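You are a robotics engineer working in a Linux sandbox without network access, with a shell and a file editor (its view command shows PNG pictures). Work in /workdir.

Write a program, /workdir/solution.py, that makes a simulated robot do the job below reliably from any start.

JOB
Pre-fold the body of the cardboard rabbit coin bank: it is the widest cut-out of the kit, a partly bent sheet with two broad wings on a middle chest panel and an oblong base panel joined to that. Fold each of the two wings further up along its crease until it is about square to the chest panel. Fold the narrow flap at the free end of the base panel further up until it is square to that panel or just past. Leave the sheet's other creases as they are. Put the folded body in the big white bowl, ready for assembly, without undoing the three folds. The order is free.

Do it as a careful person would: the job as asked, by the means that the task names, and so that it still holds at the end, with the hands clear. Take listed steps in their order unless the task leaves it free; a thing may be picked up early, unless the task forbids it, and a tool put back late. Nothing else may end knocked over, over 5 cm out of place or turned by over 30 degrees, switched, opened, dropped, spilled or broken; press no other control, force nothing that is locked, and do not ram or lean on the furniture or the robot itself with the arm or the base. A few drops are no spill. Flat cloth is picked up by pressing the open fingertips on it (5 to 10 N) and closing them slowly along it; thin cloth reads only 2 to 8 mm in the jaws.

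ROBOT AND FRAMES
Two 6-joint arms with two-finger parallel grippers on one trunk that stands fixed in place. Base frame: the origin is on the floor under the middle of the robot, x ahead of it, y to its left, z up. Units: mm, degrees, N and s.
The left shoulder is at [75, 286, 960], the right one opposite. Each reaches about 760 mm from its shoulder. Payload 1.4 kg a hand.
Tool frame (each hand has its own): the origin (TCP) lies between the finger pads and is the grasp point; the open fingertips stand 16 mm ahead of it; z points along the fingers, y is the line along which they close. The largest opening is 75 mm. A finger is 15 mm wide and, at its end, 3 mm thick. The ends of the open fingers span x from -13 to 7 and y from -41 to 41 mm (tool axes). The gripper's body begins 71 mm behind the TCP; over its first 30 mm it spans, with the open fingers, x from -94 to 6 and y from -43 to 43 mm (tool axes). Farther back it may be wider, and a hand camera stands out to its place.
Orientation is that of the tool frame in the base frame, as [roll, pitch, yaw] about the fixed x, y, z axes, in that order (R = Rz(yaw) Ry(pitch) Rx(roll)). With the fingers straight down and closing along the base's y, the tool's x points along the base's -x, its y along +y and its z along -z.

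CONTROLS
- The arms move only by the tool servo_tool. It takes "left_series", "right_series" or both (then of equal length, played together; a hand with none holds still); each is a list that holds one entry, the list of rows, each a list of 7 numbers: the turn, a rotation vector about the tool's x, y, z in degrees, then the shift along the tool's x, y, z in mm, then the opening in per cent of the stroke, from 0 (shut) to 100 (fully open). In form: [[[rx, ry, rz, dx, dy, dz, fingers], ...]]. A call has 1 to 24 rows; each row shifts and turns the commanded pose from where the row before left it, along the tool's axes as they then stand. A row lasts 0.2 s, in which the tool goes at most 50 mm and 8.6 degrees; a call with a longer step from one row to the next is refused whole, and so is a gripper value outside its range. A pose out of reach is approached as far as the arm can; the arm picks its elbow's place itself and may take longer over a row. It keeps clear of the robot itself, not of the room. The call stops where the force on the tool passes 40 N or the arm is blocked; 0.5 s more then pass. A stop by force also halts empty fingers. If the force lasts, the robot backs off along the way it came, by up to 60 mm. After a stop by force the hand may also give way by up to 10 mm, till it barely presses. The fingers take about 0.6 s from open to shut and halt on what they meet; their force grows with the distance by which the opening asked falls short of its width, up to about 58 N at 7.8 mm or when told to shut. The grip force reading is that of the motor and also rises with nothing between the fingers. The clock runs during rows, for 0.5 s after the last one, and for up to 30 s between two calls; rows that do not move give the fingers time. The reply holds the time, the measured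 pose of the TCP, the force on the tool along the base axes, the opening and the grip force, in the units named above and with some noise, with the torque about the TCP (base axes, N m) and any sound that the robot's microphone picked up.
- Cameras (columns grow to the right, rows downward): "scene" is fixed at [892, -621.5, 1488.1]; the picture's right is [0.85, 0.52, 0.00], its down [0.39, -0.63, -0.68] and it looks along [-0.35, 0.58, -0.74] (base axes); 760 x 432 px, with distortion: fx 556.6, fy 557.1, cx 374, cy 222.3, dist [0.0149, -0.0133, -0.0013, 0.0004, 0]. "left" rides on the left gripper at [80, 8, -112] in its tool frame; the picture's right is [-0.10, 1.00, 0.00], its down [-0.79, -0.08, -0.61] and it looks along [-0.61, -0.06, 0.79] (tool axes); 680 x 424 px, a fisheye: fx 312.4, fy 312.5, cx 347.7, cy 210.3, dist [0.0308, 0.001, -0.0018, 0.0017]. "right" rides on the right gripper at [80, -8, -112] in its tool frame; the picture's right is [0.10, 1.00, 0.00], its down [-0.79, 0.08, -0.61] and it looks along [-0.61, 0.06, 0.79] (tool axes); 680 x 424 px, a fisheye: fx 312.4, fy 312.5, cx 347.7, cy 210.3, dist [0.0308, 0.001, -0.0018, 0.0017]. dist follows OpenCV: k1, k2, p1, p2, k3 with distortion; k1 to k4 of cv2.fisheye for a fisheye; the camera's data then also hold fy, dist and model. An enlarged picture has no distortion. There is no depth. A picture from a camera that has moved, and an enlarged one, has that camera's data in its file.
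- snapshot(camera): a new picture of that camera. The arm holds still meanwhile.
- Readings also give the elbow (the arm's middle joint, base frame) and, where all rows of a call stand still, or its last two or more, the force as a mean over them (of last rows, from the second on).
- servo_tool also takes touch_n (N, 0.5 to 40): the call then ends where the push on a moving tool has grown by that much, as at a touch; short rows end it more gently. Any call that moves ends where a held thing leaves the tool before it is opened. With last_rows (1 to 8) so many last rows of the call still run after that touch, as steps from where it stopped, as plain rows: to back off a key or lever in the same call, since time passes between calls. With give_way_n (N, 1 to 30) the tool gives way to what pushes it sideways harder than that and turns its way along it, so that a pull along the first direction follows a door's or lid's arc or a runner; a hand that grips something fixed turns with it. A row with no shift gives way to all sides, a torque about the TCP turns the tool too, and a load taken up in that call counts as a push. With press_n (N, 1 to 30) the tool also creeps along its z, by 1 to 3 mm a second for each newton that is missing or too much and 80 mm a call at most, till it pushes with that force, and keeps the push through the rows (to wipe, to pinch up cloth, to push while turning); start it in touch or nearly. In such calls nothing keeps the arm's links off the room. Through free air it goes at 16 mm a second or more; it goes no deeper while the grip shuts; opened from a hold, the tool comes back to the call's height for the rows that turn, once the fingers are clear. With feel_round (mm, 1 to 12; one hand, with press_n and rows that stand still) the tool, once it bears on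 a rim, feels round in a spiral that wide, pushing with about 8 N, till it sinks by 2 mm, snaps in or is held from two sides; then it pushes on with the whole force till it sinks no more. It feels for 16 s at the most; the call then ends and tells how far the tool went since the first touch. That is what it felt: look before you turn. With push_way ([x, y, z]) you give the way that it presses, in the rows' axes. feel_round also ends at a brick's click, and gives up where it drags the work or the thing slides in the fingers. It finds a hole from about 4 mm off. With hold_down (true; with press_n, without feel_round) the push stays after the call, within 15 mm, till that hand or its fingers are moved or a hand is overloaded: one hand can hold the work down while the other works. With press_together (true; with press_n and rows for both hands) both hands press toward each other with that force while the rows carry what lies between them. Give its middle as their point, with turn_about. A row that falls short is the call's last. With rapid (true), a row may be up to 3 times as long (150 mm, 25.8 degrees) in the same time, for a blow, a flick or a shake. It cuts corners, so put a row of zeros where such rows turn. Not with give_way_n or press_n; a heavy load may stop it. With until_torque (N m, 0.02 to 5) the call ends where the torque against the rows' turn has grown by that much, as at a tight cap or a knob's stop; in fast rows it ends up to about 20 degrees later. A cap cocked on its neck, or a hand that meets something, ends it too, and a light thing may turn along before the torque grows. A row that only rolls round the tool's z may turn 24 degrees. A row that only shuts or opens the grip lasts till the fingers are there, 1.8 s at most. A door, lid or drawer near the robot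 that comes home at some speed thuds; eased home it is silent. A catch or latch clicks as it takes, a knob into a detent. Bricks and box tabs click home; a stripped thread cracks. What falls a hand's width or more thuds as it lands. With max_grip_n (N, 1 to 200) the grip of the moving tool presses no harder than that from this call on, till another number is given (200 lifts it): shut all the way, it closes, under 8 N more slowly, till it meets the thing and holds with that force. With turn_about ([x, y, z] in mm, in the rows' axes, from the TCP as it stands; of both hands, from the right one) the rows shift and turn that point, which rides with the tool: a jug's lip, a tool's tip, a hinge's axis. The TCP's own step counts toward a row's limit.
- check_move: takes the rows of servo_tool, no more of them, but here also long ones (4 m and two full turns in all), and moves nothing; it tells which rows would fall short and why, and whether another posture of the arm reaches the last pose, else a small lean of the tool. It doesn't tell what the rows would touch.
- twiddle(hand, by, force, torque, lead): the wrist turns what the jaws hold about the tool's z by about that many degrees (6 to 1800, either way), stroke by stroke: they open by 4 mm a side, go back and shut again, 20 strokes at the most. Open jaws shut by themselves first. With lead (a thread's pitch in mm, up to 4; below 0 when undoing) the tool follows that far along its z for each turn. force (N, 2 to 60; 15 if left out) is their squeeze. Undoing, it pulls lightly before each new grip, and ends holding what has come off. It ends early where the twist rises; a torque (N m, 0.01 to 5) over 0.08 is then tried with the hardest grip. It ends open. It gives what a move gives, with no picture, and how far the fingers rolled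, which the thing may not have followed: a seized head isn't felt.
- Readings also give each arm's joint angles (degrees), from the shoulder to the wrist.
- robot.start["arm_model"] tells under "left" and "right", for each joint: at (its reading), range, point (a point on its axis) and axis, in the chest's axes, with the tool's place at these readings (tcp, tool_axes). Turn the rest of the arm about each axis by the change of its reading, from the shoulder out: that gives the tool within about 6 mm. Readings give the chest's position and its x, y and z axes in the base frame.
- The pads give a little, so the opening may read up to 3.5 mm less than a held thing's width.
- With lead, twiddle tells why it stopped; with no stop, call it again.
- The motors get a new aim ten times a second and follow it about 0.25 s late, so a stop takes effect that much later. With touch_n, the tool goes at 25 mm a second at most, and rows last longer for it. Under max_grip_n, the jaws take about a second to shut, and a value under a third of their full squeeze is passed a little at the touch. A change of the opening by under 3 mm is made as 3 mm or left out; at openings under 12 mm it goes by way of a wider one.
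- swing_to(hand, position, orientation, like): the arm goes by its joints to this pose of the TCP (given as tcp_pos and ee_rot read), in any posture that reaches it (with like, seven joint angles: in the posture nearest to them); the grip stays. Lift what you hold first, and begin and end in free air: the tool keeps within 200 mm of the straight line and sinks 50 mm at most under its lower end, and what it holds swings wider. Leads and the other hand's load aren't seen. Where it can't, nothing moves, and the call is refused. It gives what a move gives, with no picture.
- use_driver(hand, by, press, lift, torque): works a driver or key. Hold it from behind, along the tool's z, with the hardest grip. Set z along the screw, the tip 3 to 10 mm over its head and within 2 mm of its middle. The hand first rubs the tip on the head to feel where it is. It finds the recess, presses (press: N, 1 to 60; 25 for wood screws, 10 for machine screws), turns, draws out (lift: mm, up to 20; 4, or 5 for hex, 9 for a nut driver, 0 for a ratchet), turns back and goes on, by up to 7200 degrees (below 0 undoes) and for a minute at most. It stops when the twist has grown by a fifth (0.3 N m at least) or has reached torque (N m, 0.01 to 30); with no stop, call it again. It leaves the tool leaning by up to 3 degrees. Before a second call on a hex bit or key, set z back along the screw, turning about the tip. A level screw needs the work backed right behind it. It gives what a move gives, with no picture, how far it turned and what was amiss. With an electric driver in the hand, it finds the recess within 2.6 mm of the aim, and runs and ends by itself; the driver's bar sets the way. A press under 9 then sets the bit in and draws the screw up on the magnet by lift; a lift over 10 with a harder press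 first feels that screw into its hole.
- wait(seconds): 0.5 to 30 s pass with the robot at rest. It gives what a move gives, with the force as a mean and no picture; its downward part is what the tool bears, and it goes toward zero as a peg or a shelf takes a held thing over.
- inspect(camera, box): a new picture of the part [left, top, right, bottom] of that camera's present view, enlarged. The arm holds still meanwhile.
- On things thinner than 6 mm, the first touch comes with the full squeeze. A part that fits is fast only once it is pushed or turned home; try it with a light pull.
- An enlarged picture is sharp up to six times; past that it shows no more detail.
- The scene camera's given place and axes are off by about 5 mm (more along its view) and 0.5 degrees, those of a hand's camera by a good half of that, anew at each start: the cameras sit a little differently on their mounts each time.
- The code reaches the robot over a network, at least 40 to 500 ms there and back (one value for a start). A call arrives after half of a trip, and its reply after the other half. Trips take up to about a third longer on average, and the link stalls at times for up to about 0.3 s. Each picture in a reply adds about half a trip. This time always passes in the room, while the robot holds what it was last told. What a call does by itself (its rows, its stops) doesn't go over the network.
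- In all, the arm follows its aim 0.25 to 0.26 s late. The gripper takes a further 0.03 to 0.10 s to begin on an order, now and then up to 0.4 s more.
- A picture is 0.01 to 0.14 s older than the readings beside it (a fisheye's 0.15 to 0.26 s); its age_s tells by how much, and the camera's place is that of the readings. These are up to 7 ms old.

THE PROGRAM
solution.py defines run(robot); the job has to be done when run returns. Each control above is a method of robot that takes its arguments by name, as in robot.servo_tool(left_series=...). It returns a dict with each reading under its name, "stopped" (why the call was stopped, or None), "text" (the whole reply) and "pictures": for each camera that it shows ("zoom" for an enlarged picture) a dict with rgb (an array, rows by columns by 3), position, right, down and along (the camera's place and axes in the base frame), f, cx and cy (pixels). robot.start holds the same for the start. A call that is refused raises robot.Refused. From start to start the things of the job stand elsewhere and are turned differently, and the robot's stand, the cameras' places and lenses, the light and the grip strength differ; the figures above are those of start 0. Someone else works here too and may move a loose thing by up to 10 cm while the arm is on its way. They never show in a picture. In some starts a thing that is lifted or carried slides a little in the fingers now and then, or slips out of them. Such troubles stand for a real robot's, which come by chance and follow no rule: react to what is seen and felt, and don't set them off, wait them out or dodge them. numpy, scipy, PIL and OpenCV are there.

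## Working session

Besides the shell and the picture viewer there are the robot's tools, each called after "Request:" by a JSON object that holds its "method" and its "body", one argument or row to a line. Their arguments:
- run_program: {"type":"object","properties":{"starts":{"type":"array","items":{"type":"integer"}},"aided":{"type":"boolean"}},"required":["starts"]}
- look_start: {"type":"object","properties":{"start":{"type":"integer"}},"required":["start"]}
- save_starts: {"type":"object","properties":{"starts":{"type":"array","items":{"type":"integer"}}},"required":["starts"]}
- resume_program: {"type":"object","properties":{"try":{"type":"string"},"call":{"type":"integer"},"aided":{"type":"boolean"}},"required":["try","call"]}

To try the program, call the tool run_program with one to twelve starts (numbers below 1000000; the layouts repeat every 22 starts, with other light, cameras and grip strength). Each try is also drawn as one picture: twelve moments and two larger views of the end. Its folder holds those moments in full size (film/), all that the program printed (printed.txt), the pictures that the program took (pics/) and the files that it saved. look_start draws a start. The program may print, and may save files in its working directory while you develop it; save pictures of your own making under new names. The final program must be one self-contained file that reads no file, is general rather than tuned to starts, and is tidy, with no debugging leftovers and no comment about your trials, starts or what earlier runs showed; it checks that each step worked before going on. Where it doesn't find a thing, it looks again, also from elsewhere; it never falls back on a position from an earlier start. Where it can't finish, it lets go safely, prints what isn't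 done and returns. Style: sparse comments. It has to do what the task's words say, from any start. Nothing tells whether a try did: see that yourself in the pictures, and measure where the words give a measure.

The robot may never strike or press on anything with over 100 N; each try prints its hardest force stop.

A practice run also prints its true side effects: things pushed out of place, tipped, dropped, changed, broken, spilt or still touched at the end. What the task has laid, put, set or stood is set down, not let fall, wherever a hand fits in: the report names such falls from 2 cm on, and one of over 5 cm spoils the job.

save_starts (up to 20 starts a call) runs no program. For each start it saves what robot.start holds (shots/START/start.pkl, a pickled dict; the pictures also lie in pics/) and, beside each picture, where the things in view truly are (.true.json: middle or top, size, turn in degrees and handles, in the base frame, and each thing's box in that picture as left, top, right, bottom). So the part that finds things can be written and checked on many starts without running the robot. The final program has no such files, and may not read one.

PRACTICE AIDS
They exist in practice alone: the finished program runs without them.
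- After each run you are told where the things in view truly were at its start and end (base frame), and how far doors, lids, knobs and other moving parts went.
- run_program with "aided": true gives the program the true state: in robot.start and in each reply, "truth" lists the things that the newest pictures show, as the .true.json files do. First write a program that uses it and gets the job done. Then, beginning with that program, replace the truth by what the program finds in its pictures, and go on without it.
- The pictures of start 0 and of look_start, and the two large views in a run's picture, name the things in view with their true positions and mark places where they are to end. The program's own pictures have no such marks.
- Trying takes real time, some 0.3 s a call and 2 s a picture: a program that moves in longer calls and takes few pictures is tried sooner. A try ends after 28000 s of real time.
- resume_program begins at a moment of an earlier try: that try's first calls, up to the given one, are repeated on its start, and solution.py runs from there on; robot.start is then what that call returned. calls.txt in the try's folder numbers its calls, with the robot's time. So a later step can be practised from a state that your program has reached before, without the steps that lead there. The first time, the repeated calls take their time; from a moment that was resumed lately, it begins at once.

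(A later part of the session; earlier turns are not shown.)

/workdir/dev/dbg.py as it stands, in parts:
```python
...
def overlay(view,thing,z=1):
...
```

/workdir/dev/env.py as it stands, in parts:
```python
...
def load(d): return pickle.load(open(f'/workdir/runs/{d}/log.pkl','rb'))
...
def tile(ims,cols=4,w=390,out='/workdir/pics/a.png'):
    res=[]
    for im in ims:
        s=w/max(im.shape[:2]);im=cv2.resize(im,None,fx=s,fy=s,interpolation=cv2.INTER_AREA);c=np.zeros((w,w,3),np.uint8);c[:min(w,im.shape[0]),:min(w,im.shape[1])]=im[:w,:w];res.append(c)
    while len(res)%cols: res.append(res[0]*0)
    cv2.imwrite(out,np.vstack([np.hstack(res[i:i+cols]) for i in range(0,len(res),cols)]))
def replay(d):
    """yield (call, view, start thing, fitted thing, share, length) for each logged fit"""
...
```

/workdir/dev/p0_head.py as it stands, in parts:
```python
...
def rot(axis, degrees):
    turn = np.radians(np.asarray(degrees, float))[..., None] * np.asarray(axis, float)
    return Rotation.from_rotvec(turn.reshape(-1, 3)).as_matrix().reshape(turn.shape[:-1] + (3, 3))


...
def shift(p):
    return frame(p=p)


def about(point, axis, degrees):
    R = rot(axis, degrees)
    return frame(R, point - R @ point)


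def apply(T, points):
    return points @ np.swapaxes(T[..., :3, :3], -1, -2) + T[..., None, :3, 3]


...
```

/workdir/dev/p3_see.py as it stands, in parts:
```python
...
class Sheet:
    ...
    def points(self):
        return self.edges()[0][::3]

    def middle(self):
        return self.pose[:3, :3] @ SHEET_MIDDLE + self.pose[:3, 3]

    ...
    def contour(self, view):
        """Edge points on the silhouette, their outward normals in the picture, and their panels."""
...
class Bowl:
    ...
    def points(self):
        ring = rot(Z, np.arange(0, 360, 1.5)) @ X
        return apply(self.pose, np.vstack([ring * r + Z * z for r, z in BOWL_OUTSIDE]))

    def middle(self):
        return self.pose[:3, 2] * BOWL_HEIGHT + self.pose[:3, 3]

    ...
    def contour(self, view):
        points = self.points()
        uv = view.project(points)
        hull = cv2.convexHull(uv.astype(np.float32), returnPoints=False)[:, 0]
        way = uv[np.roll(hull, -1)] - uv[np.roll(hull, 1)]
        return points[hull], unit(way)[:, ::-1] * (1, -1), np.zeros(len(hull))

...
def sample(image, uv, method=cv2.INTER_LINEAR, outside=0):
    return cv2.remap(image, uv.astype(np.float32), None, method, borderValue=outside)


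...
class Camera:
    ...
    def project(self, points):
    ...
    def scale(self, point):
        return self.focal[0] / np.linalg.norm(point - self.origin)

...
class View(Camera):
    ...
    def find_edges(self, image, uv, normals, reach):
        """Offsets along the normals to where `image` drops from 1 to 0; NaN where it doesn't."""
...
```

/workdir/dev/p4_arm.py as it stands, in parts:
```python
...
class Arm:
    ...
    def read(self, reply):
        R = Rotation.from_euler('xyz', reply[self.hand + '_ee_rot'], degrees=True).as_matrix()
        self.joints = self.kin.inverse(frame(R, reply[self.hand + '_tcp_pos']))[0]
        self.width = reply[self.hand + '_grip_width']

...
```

```bash
cd /workdir; cat > dev/tr.sh <<'E'
#!/bin/bash
# tr.sh run [pattern]: short trace
f=/workdir/runs/$1/trace.txt; echo "== $1"
sed -E 's/ \+- \[[^]]*\]//; s/ b \[[^]]*\]//; s/ \[(left|right) (floor|rear) flap [-0-9.]*\]//g; s/  +/ /g; s/\[ /[/g' $f | grep -E "${2:-.}" | cut -c1-${3:-200}
E
chmod +x dev/tr.sh; dev/tr.sh 008_start4 'FOLD|PICK|pinched|sight|watch|release|^[a-z]|hold'; dev/tr.sh 008_start0 | tail -n 22;  dev/tr.sh 008_start0 'FOLD|PICK|pinched'; dev/tr.sh 008_start8 'FOLD|PICK|pinched|sight|watch|release|^[a-z]|hold'
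```

```text
== 008_start4
#3 PICK_UP t 0.0 left left wing lean -30 flip -1 rating 16.5 [0. 4. 4.]
#19 pinched w 0.7 miss [-3.6 -0.6 0.2] | true [378. -1. 1.] [0.6 -1.1 -0.6] F45.0 L44.6 R44.9 C7.8 
#21 hold 0.92/404 w 0.7 [380.4 -1.5 18.5] [0.5 -1.7 -0.6] | true [381. -2. 17.] [0.6 -2.2 -0.6] F45.0 L44.5 R44.8 C7.8 
#23 hold 0.97/392 w 0.7 [388.8 -3. 16.5] [0.6 -0.1 -30.2] | true [391. -2. 13.] [1.1 -0.3 -29.9] F45.0 L44.0 R44.7 C7.8 
#31 FOLD t 43.2 right end flap lean -15 flip -1 rating 14.1 [0. 4. 4.]
the fingers have missed the end flap
#45 FOLD t 72.4 right end flap lean -15 flip -1 rating 14.2 [0. 4. 4.]
#52 pinched w 0.3 miss [-2.7 0.4 0. ] | true [393. -4. 1.] [-0. 0. -29.9] F62.0 L44.9 R44.2 C6.7 
#62 FOLD t 96.7 left left wing lean -30 flip -1 rating 15.0 [-0.7 4. 4. ]
#81 pinched w 0.7 miss [-0.3 -0.4 -0.6] | true [394. -10. 1.] [0.3 -1.2 -30.7] F96.1 L44.5 R44.1 C4.9 
#92 FOLD t 143.9 right right wing lean -30 flip 1 rating 15.0 [-0.7 6.1 4. ]
#106 pinched w 0.7 miss [0. -0.5 0.3] | true [392. -12. 1.] [-0. 0. -30.2] F95.6 L84.0 R43.6 C4.0 
#123 pinched w 0.7 miss [-1. -0.2 -1. ] | true [390. -11. 1.] [-0.6 0.1 -29.9] F95.4 L83.4 R82.1 C5.0
#130 PICK_UP t 202.1 right right wing lean -40 flip 1 rating 17.0 [-0.7 6.1 7.4]
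#142 pinched w 0.7 miss [-1.5 0.7 -0.3] | true [391. -8. 1.] [-0. 0. -29.9] F95.2 L83.2 R86.2 C5.4
#144 hold 0.99/562 w 0.7 [384.6 -11.4 14.5] [-0.9 0.6 -30. ] | true [390. -9. 14.] [-1.1 0.3 -29.9] F95.2 L83.1 R85.2 C5.6
#145 watch 0.96/466 [589. -104.3 828. ] | true [580. -100. 828.] rel [189. -91. 54.]
#147 hold 0.99/546 w 0.7 [584.9 -102.1 95.8] [-2.6 1.3 -30.1] | true [589. -99. 97.] [-2.3 0.6 -30.2] F95.0 L83.0 R84.1 C5.9
#148 sight 0.89/260 0.89/260 0.90/264 0.90/264 0.90/264 0.91/266 0.05/16 0.02/6 0.54/174 [-13.2 0.6 0.1] [575.8 -103.6 828.1] rel [-9.1 -1.6 -27.7] | true [580. -100. 828.] rel [-9. -1. -29.]
#152 hold 0.99/548 w 0.7 [570.3 -101. 74.4] [-1.6 0.8 -30. ] | true [575. -100. 75.] [-1.7 0.5 -30.2] F94.9 L82.9 R83.5 C6.1
#153 sight 0.84/332 0.84/332 0.84/332 0.84/332 0.84/332 0.84/332 0.84/332 0.85/334 0.84/332 [-2. 2.1 0.6] [573.8 -101.6 828.8] rel [3.5 -0.6 -5.7] | true [580. -100. 828.] rel [5. 0. -7.]
#157 release | true [575. -97. 52.] [-1.4 -0.8 -29.9] F94.8 L82.8 R82.8 C6.4
#163 pinched w 0.5 miss [-1.4 -0.8 0.4] | true [461. -43. 1.] [-0. -0. -119.4] F93.9 L85.8 R84.0 C5.9
#171 look 1.00/474 d2.2 [448.7 -45. 0.5] [-0.8 0.9 -118.2] [6.8 94.6 86.5 86.9] | true [459. -44. 1.] [-0. -0. -119.4] F94.0 L85.6 R87.8 C6.2 
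#171 DELIVER t 246.5 right right wing lean -55 flip -1 rating 16.6 [1.7 7.2 6.3]
#171 PICK_UP t 246.5 right right wing lean -55 flip -1 rating 16.6 [1.7 7.2 6.3]
#173 look 0.96/510 d1.0 [449.1 -44.8 -0.3] [-0.6 0.3 -118.3] [7. 94.5 86.2 87.2] | true [459. -44. 1.] [-0. -0. -119.4] F94.0 L85.6 R87.8 C6.2 
#175 look 0.99/530 d1.6 [449.1 -43.2 -0.1] [-0.5 0.1 -118. ] [7.3 94.5 86.1 87.3] | true [459. -44. 1.] [-0. -0. -119.4] F94.0 L85.6 R87.8 C6.2 
#180 look 0.98/514 d1.9 [450.4 -44.3 0.8] [-0.3 0.1 -118. ] [7.4 94.4 86. 87.4] | true [459. -44. 1.] [-0. -0. -119.4] F94.0 L85.6 R87.8 C6.2 
#183 pinched w 0.5 miss [1.2 1.9 0.2] | true [456. -43. 1.] [-0.3 0.6 -118.6] F94.0 L85.5 R88.0 C5.9 
#185 hold 0.96/322 w 0.5 [447.5 -43.7 15. ] [-0.9 1. -117.5] | true [455. -43. 15.] [-0.7 1.2 -118.6] F94.0 L85.5 R87.2 C6.0 
#187 watch 0.57/278 0.68/330 0.68/330 0.62/304 [785. -195.5 828. ] | true [780. -200. 828.] rel [325. -157. 53.]
#190 hold 1.00/406 w 0.5 [794.6 -193.1 96.8] [13.7 9.1 -176. ] | true [799. -192. 94.] [11.9 9.2 -176.9] F94.1 L85.2 R85.8 C6.4
#191 sight 0.46/198 0.46/198 0.48/204 0.46/196 0.46/198 0.11/48 0.46/198 0.47/198 0.35/148 None [785. -195.5 828. ] rel [-9.5 -2.5 -28.8] | true [780. -200. 828.] rel [-19. -8. -26.]
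#193 watch 0.46/204 0.03/16 0.02/12 0.03/16 [785. -195.5 828. ] | true [780. -200. 828.] rel [-19. -8. -26.]
#195 hold 0.98/404 w 0.5 [795.5 -194.5 98.6] [13.8 9.8 -176.1] | true [800. -194. 95.] [13.6 9.2 -176.8] F94.1 L85.2 R85.4 C6.5
#196 sight 0.48/208 0.48/208 0.46/196 0.48/208 0.54/228 0.25/108 0.48/208 0.48/208 0.27/114 None [785. -195.5 828. ] rel [-10.5 -1. -30.6] | true [780. -200. 828.] rel [-20. -6. -27.]
#198 watch 0.46/206 0.03/14 0.03/14 0.03/14 [785. -195.5 828. ] | true [780. -200. 828.] rel [-20. -6. -27.]
#200 hold 0.99/406 w 0.5 [798.8 -189.9 101.3] [14.5 10.5 -176. ] | true [804. -193. 99.] [15.2 10.1 -177.3] F94.1 L85.1 R85.1 C6.6
#201 sight 0.48/220 0.48/220 0.48/222 0.48/220 0.48/220 0.46/212 0.48/220 0.48/222 0.45/208 None [785. -195.5 828. ] rel [-13.8 -5.6 -33.3] | true [780. -200. 828.] rel [-24. -7. -31.]
the bowl is not in sight
not found
not found
END #214 t 307.0 cpu 19 0.33/192 0.28/162 0.21/144 0.35/242 0.02/12 0.03/14 0.03/14 0.33/198 0.27/154 0.22/150 0.34/230 0.03/14 0.02/12 0.03/16 | true [812. -199. 40.] [48.6 0.5 -172.2] F94.1 L84.9 R8
== 008_start0
#3 PICK_UP t 0.0 right right wing lean -40 flip 1 rating 10.4 [0. 4. 4.]
#16 pinched w 0.5 miss [-0.4 -0.2 -0.6] | true [578. -100. 1.] [-0. -0. 0.] F45.0 L44.9 R45.4 C7.8 
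#28 FOLD t 43.2 right end flap lean -15 flip -1 rating 14.2 [0. 4. 4.]
#44 pinched w 0.3 miss [-2. -0.2 -0. ] | true [440. -45. 1.] [-0.6 -1. -59.8] F64.3 L43.3 R43.4 C5.5 
#56 PICK_UP t 80.5 left right wing lean -40 flip 1 rating 16.0 [1.7 4. 4. ]
#83 pinched w 0.5 miss [2.1 -0.2 0.4] | true [441. -45. 1.] [-1. 0.6 -59.8] F93.5 L43.1 R42.4 C5.2 
#92 FOLD t 134.9 right left wing lean -30 flip 1 rating 15.0 [1.7 4. 4. ]
#110 pinched w 0.5 miss [-0.6 0.3 0.9] | true [461. -43. 2.] [1.2 0.7 -119.4] F93.7 L42.9 R45.3 C5.0 
#124 pinched w 0.5 miss [-0.6 0.2 0.5] | true [458. -41. 1.] [-0. -0. -119.4] F93.8 L83.2 R43.9 C5.0 
#132 FOLD t 195.7 right right wing lean -30 flip -1 rating 15.0 [1.7 7.2 4. ]
#146 pinched w 0.5 miss [-1. -0.7 0.4] | true [458. -40. 1.] [0.4 -0.6 -118.6] F93.8 L86.7 R44.2 C5.2 
#163 pinched w 0.5 miss [-1.4 -0.8 0.4] | true [461. -43. 1.] [-0. -0. -119.4] F93.9 L85.8 R84.0 C5.9
#171 PICK_UP t 246.5 right right wing lean -55 flip -1 rating 16.6 [1.7 7.2 6.3]
#183 pinched w 0.5 miss [1.2 1.9 0.2] | true [456. -43. 1.] [-0.3 0.6 -118.6] F94.0 L85.5 R88.0 C5.9 
== 008_start8
#3 PICK_UP t 0.0 left left wing lean -30 flip -1 rating 16.5 [0. 4. 4.]
#19 pinched w 0.7 miss [-1. 0.1 0.1] | true [478. 0. 1.] [0.6 0. 0. ] F45.0 L45.1 R44.9 C7.8 
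#21 hold 0.90/376 w 0.7 [479. 0.1 16.1] [0.6 -0.2 0. ] | true [478. 0. 15.] [0.6 0. 0. ] F45.0 L44.8 R44.8 C7.8 
#23 hold 1.00/418 w 0.7 [405.1 21.3 15.3] [0.8 0.4 30.7] | true [403. 23. 15.] [1.1 0.3 30.7] F45.0 L44.2 R44.7 C7.7 
#30 FOLD t 54.7 left end flap lean -15 flip 1 rating 13.0 [0. 4. 4.]
#40 pinched w 0.4 miss [-0.9 -0.5 0. ] | true [404. 22. 1.] [0.3 -1.1 30.7] F62.6 L43.6 R43.4 C6.5 
#50 FOLD t 93.8 left left wing lean -30 flip -1 rating 15.0 [-0.3 4. 4. ]
#58 pinched w 0.7 miss [1.1 0.7 -0.3] | true [405. 25. 1.] [-0.6 -0.2 30.7] F95.4 L44.5 R43.9 C5.1 
#77 pinched w 0.7 miss [0.7 1.1 0.7] | true [403. 24. 1.] [-0. -0. 30.7] F95.1 L82.7 R44.1 C6.0 
#85 FOLD t 156.1 right right wing lean -30 flip 1 rating 15.0 [-0.3 6.7 4. ]
#99 pinched w 0.7 miss [0.9 -0.2 0.6] | true [403. 21. 1.] [0.6 0.2 29.9] F94.8 L87.1 R44.0 C5.6 
#121 pinched w 0.7 miss [-0.8 -0.1 -0.1] | true [401. 25. 1.] [-0. -0. 29.4] F94.4 L86.2 R83.0 C4.8
#132 PICK_UP t 244.8 right left wing lean -48 flip -1 rating 15.1 [-0.3 6.7 7.3]
the right arm stopped: out of reach
#135 PICK_UP t 253.2 right left wing lean -48 flip -1 rating 15.1 [-0.3 6.7 7.3]
the right arm stopped: out of reach
#138 PICK_UP t 259.9 right left wing lean -48 flip -1 rating 15.1 [-0.3 6.7 7.3]
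#158 pinched w 0.7 miss [-4. 0.4 0.6] | true [399. 28. 1.] [-0. -0. 29.4] F94.1 L85.7 R86.3 C5.3 
#160 hold 1.00/418 w 0.7 [393.1 32.5 7.6] [-0.9 0.7 29.1] | true [396. 25. 7.] [-0.8 0.9 28.6] F94.1 L86.1 R86.1 C5.4 
#161 watch 0.97/156 [696.4 -111.4 828. ] | true [680. -100. 828.] rel [284. -125. 61.]
#164 hold 1.00/458 w 0.7 [698.9 -114.5 86.7] [1. -7.9 50.1] | true [699. -122. 88.] [1.2 -8.2 49.5] F93.9 L84.9 R85.6 C6.0 
#165 sight 0.73/232 0.73/232 0.75/240 0.72/232 0.75/240 0.74/236 0.69/224 0.74/238 0.66/216 [-17.7 19. 0.1] [678.7 -92.4 828.1] rel [-20.1 22.1 -18.5] | true [680. -100. 828.] rel [-19. 22. -20.]
#171 hold 1.00/458 w 0.7 [684.2 -91.9 74.8] [0.3 -9.8 49.9] | true [685. -102. 75.] [0.1 -10.1 49.6] F93.7 L84.2 R85.3 C6.5 
#172 sight 0.57/194 0.57/194 0.49/164 0.57/194 0.57/192 0.57/194 0.57/194 0.46/154 0.49/166 [-1. 2.7 1.5] [677.7 -89.7 829.6] rel [-6.5 2.1 -5.1] | true [680. -100. 828.] rel [-5. 2. -7.]
#177 release | true [678. -100. 44.] [0.6 -9.7 49.6] F93.6 L83.8 R85.1 C8.7
```

View /workdir/runs/008_start0/film.png

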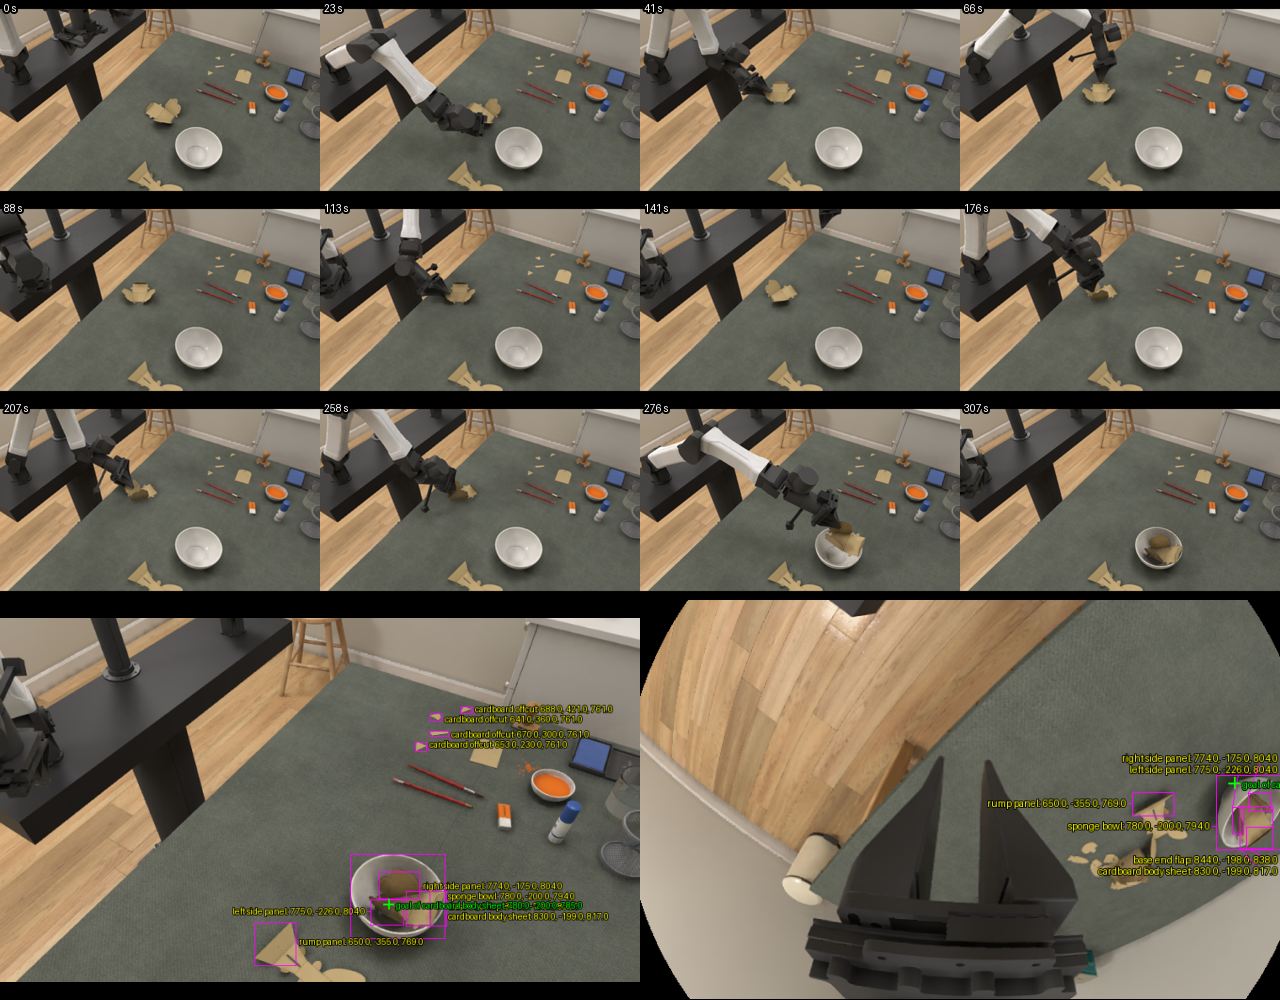

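```bash
cd /workdir/dev; cat > t2.py <<'E'
exec(open('env.py').read())
ims=[]
for d,calls in(('008_start0',(191,186,193)),('008_start8',(165,172)),('008_start4',(153,))):
  seen=set()
  for j,v,a,b,s,l in replay(d):
    if j in calls and j not in seen:
        seen.add(j);im=overlay(v,b);m=(v.white>.5).astype(np.uint8);im[cv2.morphologyEx(m,cv2.MORPH_GRADIENT,np.ones((2,2)))>0]=(255,0,255);ims.append(im)
tile(ims,3,520)
L=load('008_start8')
for i in(132,133,134,135): print(i,L[i][0],len(L[i][1].get('right_series',[[]])[0]),L[i][2]['text'][:700].replace('\n',' | ') if i==133 or i==134 else '')
E
python3 t2.py; cd ..; grep -A3 -B3 'out of reach' runs/008_start8/calls.txt | head -20
```

```text
132 inspect 0 
133 servo_tool 13 t: 249.2 | left_tcp_pos: [323.8, 416.5, 1020.5] | left_ee_rot: [-179.5, -0.2, -109.0] | left_contact_force: [0.8, 1.7, -1.0] | left_ft_torque: [0.09, 0.03, -0.01] | left_grip_width: 19.6 | left_grasp_force: 0.1 | left_joint angles: [-29.9, 11.0, 0.0, 83.3, 85.5, 89.6, 41.2] | left_elbow: [121.0, 334.9, 1219.2] | right_tcp_pos: [320.6, 53.0, 862.3] | right_ee_rot: [-172.8, 48.8, -162.6] | right_contact_force: [1.2, -0.1, 1.7] | right_ft_torque: [-0.03, 0.04, 0.02] | right_grip_width: 19.6 | right_grasp_force: 0.1 | right_joint angles: [64.6, 24.1, 0.0, 111.8, 11.5, 129.3, 38.6] | right_elbow: [115.1, -183.9, 1200.9] | right hand out of reach, approached as far as the arm can: row 11 (row 11: the arm would meet the robot's bod
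134 servo_tool 5 t: 251.2 | left_tcp_pos: [323.8, 416.4, 1020.5] | left_ee_rot: [-179.5, -0.2, -109.0] | left_contact_force: [0.7, 1.2, -0.1] | left_mean force: [1.14, 0.48, 0.26] | left_ft_torque: [0.04, -0.03, 0.06] | left_grip_width: 19.6 | left_grasp_force: 0.0 | left_joint angles: [-29.9, 11.0, 0.0, 83.3, 85.5, 89.6, 41.2] | left_elbow: [121.0, 334.9, 1219.2] | right_tcp_pos: [320.2, 52.8, 862.1] | right_ee_rot: [-172.7, 48.8, -162.5] | right_contact_force: [1.0, 0.7, 0.8] | right_mean force: [0.44, 0.51, 1.5] | right_ft_torque: [-0.03, 0.07, 0.05] | right_grip_width: 19.6 | right_grasp_force: 0.0 | right_joint angles: [64.6, 24.1, 0.0, 111.9, 11.5, 129.3, 38.6] | right_elbow: [115.1, -183.9, 1200.9] | right joints allow a turn about the to
135 servo_tool 5 
```

View /workdir/pics/a.png

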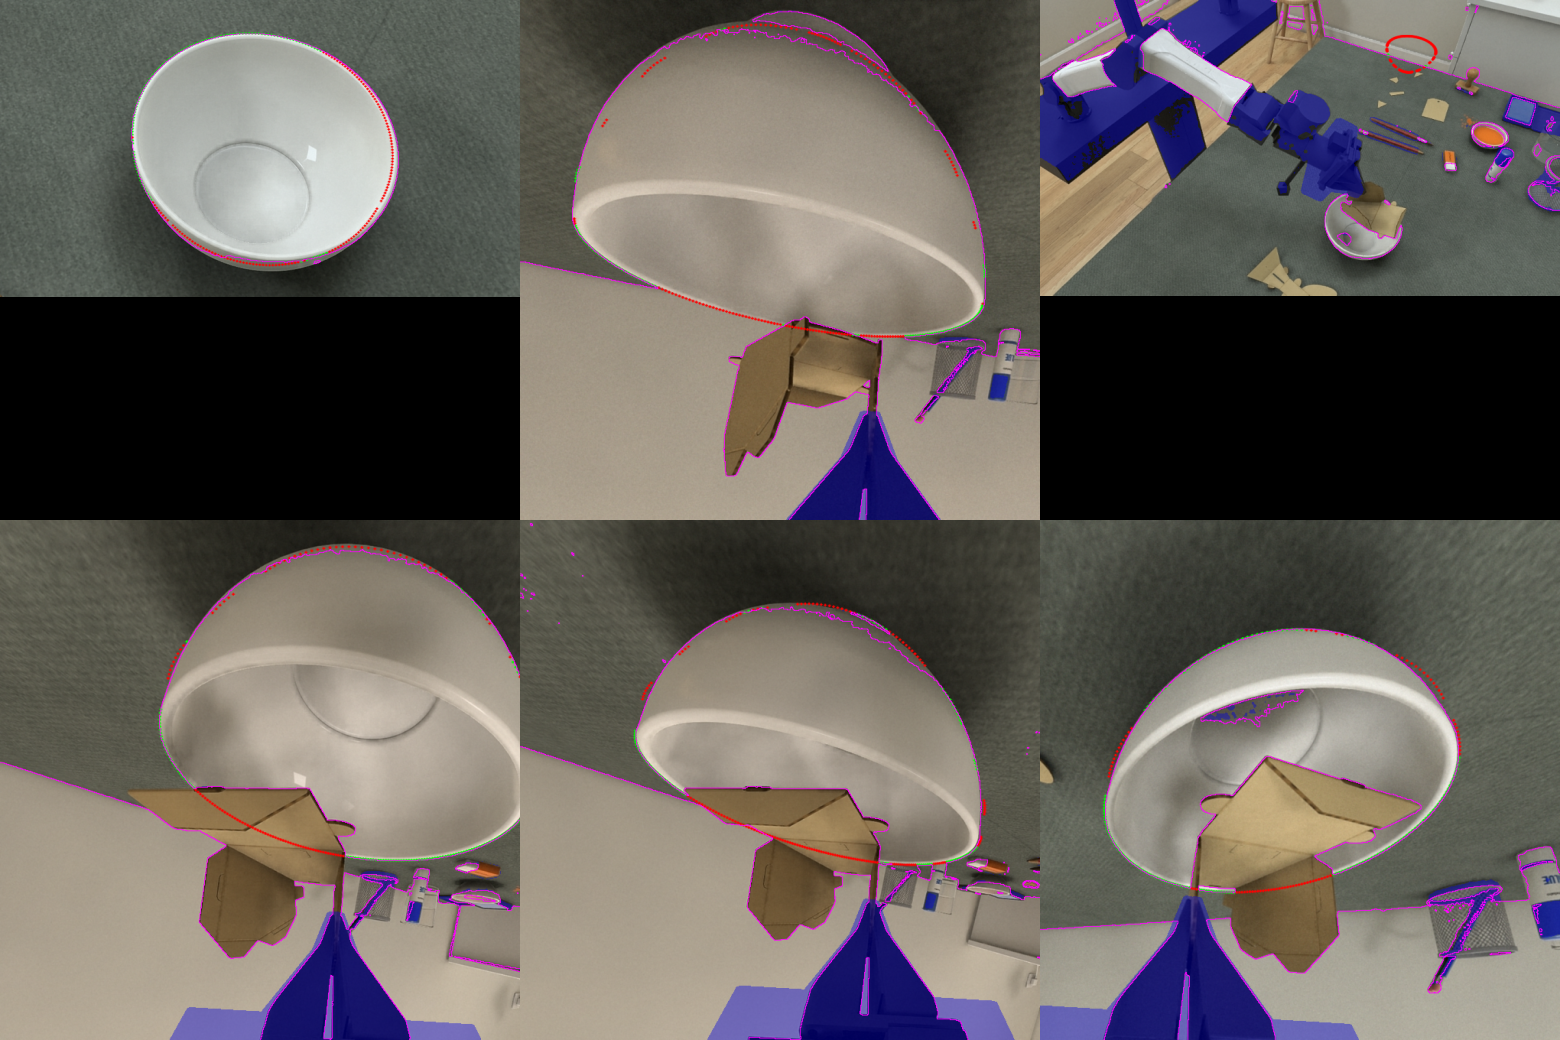

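```bash
cd /workdir/dev; cat > t2.py <<'E'
exec(open('env.py').read())
from scipy.interpolate import PchipInterpolator
V=[]
for d,calls in(('008_start0',(191,196,201)),('008_start8',(165,172)),('008_start4',(148,153,))):
  best={}
  for j,v,a,b,s,l in replay(d):
    if j in calls and l>best.get(j,(0,))[0]: best[j]=(l,v,b)
  V+=list(best.values())
zs=np.array([12,20,30,40,50,58,64,66.5]);r0=np.interp(zs,BOWL_OUTSIDE[:,1],BOWL_OUTSIDE[:,0])
zd=np.r_[np.arange(12,66,2.),66.5]
def prof(r): return np.c_[PchipInterpolator(zs,r)(zd),zd]
ring=rot(Z,np.arange(0,360,1.5))@X
x=np.r_[r0,np.zeros(5*len(V))]
def pose(b,p): return shift(p[:3])@about(b.middle(),np.r_[p[3:5],0],1)@b.pose
for it,reach in enumerate((5,4,3,2,2,2)):
    BOWL_OUTSIDE=prof(x[:8]);obs=[]
    for k,(l,v,b) in enumerate(V):
        B=Bowl(pose(b,x[8+5*k:13+5*k]));P=B.points();uv=v.project(P);h=cv2.convexHull(uv.astype(np.float32),returnPoints=False)[:,0]
        _,n,_=B.contour(v);sc=v.scale(B.middle())
        g,seen=v.find_edges(v.white,uv[h],n,reach*sc);ok=np.isfinite(g)&(h//240>2)&(sample(v.card,uv[h][None]+n[None]*6)[0]<.3)
        obs.append((h[ok],uv[h][ok]+n[ok]*g[ok,None],n[ok],sc))
    def res(x):
        pr=prof(x[:8]);out=[]
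        for k,(l,v,b) in enumerate(V):
            h,t,n,sc=obs[k];P=ring[h%240]*pr[h//240,:1]+Z*pr[h//240,1:]
            out.append(((v.project(apply(pose(b,x[8+5*k:13+5*k]),P))-t)*n).sum(1)/sc)
        return np.r_[np.concatenate(out),(x[7]-74.3)*30,(x[:8]-r0)*.1,x[8:]*.1,np.diff(x[:8],2)*.1]
    s=least_squares(res,x,loss='cauchy',f_scale=.4);x=s.x;print(x[:8],'%.2f'%np.median(abs(s.fun)))
print(x[8:].reshape(-1,5))
L=load('008_start8')
for i in(133,136,137): print(i,L[i][2]['text'].split('right hand out')[-1][:400].replace('\n',' | '))
E
python3 t2.py
```

```text
[43.1 51.9 61.2 67.1 71.2 73.  73.9 74.3] 0.09
[42.8 50.7 61.  67.  71.  73.  73.9 74.3] 0.08
[42.8 50.  61.  67.  71.  73.  73.9 74.3] 0.08
[44.1 49.9 61.  67.  71.  73.  73.9 74.3] 0.08
[42.9 50.3 61.  67.  71.  73.  73.9 74.3] 0.07
[45.4 50.  61.  67.  71.  73.  73.9 74.3] 0.07
[[-2.2 -0.3  0.1  0.1 -0.8]
 [-0.2  0.   0.4 -0.1  0.3]
 [-1.8 -0.3  0.2  0.1 -0.4]
 [ 0.1 -0.7  0.3  0.2  0.4]
 [-0.1 -0.4  0.3  0.1  0.3]
 [-0.9 -0.2  0.6  0.1 -0.2]
 [-0.1 -0.1  0.7 -0.   0.5]]
133  of reach, approached as far as the arm can: row 11 (row 11: the arm would meet the robot's body; short by 14.0 mm and 0.0 degrees) | right joints allow a turn about the tool's z of: [0.0, -160.0] | chest position: [0.0, -0.1, 959.9] | chest axes: [[1.0, 0.0, 0.0], [0.0, 1.0, 0.0], [0.0, 0.0, 1.0]]
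136  of reach, approached as far as the arm can: row 7 (row 7: the arm would meet the robot's body; short by 16.0 mm and 0.0 degrees) | right joints allow a turn about the tool's z of: [0.0, -160.0] | chest position: [0.0, -0.1, 959.9] | chest axes: [[1.0, 0.0, 0.0], [0.0, 1.0, 0.0], [0.0, 0.0, 1.0]]
137 t: 257.9 | left_tcp_pos: [323.7, 416.6, 1020.4] | left_ee_rot: [-179.5, -0.2, -109.0] | left_contact_force: [0.9, 0.8, 0.3] | left_mean force: [1.04, 0.34, 0.02] | left_ft_torque: [0.02, 0.02, 0.05] | left_grip_width: 19.6 | left_grasp_force: 0.1 | left_joint angles: [-29.9, 11.0, 0.0, 83.4, 85.5, 89.5, 41.2] | left_elbow: [121.0, 334.9, 1219.2] | right_tcp_pos: [319.8, 53.7, 861.6] | right_ee_rot: [-172.1, 49.2, -162.
```

```bash
cd /workdir; ls; ls dev; wc -l dev/p*.py; cat dev/mk.sh; cat dev/p0_head.py dev/p1_kin.py
```

```text
dev
pics
runs
shots
solution.py
start0
tab.py
bp.py
bundle.py
col.py
dbg.py
e1.py
e2.py
e3.py
env.py
feas.py
kin.py
lib0.py
mk.sh
mont.py
p0_head.py
p1_kin.py
p2_model.py
p2_model.py.new
p3_see.py
p4_arm.py
p5_plan.py
p6_job.py
show.py
t.py
t2.py
tr.sh
trace.py
   59 dev/p0_head.py
   95 dev/p1_kin.py
   17 dev/p2_model.py
  364 dev/p3_see.py
  160 dev/p4_arm.py
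  128 dev/p5_plan.py
  285 dev/p6_job.py
 1108 total
#!/bin/bash
cd /workdir/dev
if [ "$1" = final ]; then cat p[0-9]_*.py > ../solution.py; else cat p[0-9]_*.py dbg.py trace.py > ../solution.py; [ "$1" = v ] && sed -i 's/^VERBOSE=False/VERBOSE=True/' ../solution.py; fi
python3 -c "import ast;ast.parse(open('/workdir/solution.py').read())" && wc -l ../solution.py
"""Pre-fold the cardboard rabbit body and put it in the big white bowl."""
import itertools
from collections import namedtuple

import cv2
import numpy as np
from scipy.ndimage import maximum_filter1d
from scipy.optimize import least_squares
from scipy.spatial.transform import Rotation

X, Y, Z = np.eye(3)
TABLE = 760.0
inv = np.linalg.inv


def unit(v):
    return v / np.linalg.norm(v, axis=-1, keepdims=True)


def rot(axis, degrees):
    turn = np.radians(np.asarray(degrees, float))[..., None] * np.asarray(axis, float)
    return Rotation.from_rotvec(turn.reshape(-1, 3)).as_matrix().reshape(turn.shape[:-1] + (3, 3))


def rotvec(R):
    return np.degrees(Rotation.from_matrix(R).as_rotvec())


def frame(R=np.eye(3), p=(0, 0, 0)):
    R, p = np.asarray(R, float), np.asarray(p, float)
    T = np.zeros(np.broadcast_shapes(R.shape[:-2], p.shape[:-1]) + (4, 4))
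    T[..., :3, :3], T[..., :3, 3], T[..., 3, 3] = R, p, 1
    return T


def shift(p):
    return frame(p=p)


def about(point, axis, degrees):
    R = rot(axis, degrees)
    return frame(R, point - R @ point)


def apply(T, points):
    return points @ np.swapaxes(T[..., :3, :3], -1, -2) + T[..., None, :3, 3]


def angle_about(axis, a, b):
    a = a - np.multiply.outer(a @ axis, axis)
    return np.degrees(np.arctan2(np.cross(a, b) @ axis, (a * b).sum(-1)))


def wrap(degrees):
    return (degrees + 180) % 360 - 180


def ramp(value, low, high):
    return np.clip((value - low) / (high - low), 0, 1)


# ---------------------------------------------------------------- kinematics

class Kinematics:
    def __init__(self, start, hand):
        model = start['arm_model'][hand]
        chest = frame(np.array(start['chest axes']).T, start['chest position'])
        used = [i for i, a in enumerate(model['axis']) if np.linalg.norm(a) > 0.5]
        self.at, self.range, points, axes = (
            np.array(model[key], float)[used] for key in ('at', 'range', 'point', 'axis'))
        self.points, self.axes = apply(chest, points), unit(axes @ chest[:3, :3].T)
        tool_axes = Rotation.from_matrix(np.array(model['tool_axes']).T).as_matrix()
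        self.tool = chest @ frame(tool_axes, model['tcp'])
        p, a = self.points, self.axes
        self.wrist = p[5] + a[5] * ((p[4] - p[5]) @ a[5])

    def forward(self, q):
        T = np.eye(4)
        for i in range(6):
            T = T @ about(self.points[i], self.axes[i], q[..., i] - self.at[i])
        return T @ self.tool

    def inverse(self, T, bias=0):
        """Joint angles for tool poses, and the degrees to spare at the tightest joint."""
        p, a, n = self.points, self.axes, self.axes[1]
        M = T.reshape(-1, 4, 4) @ inv(self.tool)
        wrist = M[:, :3, :3] @ self.wrist + M[:, :3, 3]
        turn = angle_about(a[0], self.wrist - p[0], wrist - p[0])
        M = about(p[0], a[0], -turn) @ M
        R, wrist = M[:, :3, :3], M[:, :3, :3] @ self.wrist + M[:, :3, 3]
        way = R @ a[5]
        side = np.sign(np.cross(a[4], a[5]) @ n)
        swing = side * np.degrees(np.arcsin(np.clip(way @ n, -1, 1)) - np.arcsin(a[5] @ n))
        pitch = angle_about(n, a[5], way)
        rest = np.swapaxes(rot(n, pitch) @ rot(a[4], swing), 1, 2) @ R
        roll = angle_about(a[5], a[4], rest @ a[4])
        flat = np.eye(3) - np.outer(n, n)
        upper, fore = flat @ (p[2] - p[1]), flat @ (p[3] - p[2])
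        reach = (wrist + rot(n, pitch) @ (p[3] - self.wrist) - p[1]) @ flat
        l1, l2, bent = np.linalg.norm(upper), np.linalg.norm(fore), angle_about(n, upper, fore)
        cosine = ((reach ** 2).sum(1) - l1 ** 2 - l2 ** 2) / (2 * l1 * l2)
        bend = np.degrees(np.arccos(np.clip(cosine, -1, 1)))
        elbow = np.sign(bent) * np.maximum(bend, 15) - bent
        shoulder = angle_about(n, upper + rot(n, elbow) @ fore, reach)
        q = self.at + np.stack([turn, shoulder, elbow, pitch - shoulder - elbow, swing, roll], 1)
        middle = self.range.mean(1)
        q = middle + wrap(q - bias - middle)
        spare = np.minimum(q - self.range[:, 0], self.range[:, 1] - q)
        spare[:, 4] -= 10
        margin = np.minimum(spare.min(1), (bend - 20) / 2 - 100 * np.maximum(cosine - 1, 0))
        return q.reshape(T.shape[:-2] + (6,)), margin.reshape(T.shape[:-2])

    def within_range(self, q):
        return np.clip(q, self.range[:, 0] + 1.5, self.range[:, 1] - 1.5)


def gripper_parts(opening):
    """Convex pieces of the gripper in the tool frame: four for the fingers, then the body."""
    sections = [(16, -5, 3.3), (-18, -31, 9.5), (-57, -70, 26)]
    parts = []
    for side in (1, -1):
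        rings = [[(x, side * (opening / 2 + y), z) for x in (6, back) for y in (0, thick)]
                 for z, back, thick in sections]
        parts += [rings[0] + rings[1], rings[1] + rings[2]]
    half = max(50, opening / 2 + 26)
    parts.append(list(itertools.product((-94, 8), (-half, half), (-57, -90))))
    return np.array(parts, float)


def hand_points(opening):
    camera = list(itertools.product((62, 98), (-22, 22), (-128, -96)))
    wrist = list(itertools.product((-95, 0), (-45, 45), (-150, -220)))
    parts = gripper_parts(opening)
    return np.vstack([*parts, *(parts[:4, :4] + parts[:4, 4:]) / 2, camera, wrist])


def hand_clearance(points, opening):
    """Rough distance of points, given in the tool frame, from the gripper and its camera."""
    x, y, z = points.T
    depths = (-71, -57, -18, 16)
    back = np.interp(z, depths, (-94, -70, -31, -5))
    half = opening / 2 + np.interp(z, depths, (38, 26, 9.5, 3.3))
    gripper = np.max([x - 6, back - x, np.abs(y) - half, z - 16], 0)
    camera = np.max([x - 98, -x, np.abs(y) - 22, z + 90], 0)
    return np.minimum(gripper, camera).min()


def fingertip_outline(opening):
    """Points and tangents on the fingers' edges that the hand camera sees against the background."""
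    lines = [((5.5, 3.7, 13), (5.5, 8.4, -13), 26), ((5.5, 0.5, 16), (5.5, 2.8, 16), 6),
             ((4.5, 0, 15), (-4, 0, 15), 10), ((-6.6, 0, 13), (-24.3, 0, -10), 18)]
    points = np.vstack([np.linspace(*line) for line in lines]) + Y * opening / 2
    tangents = np.vstack([[unit(np.subtract(b, a))] * n for a, b, n in lines])
    return [np.vstack([p, p * (1, -1, 1)]) for p in (points, tangents)]
```

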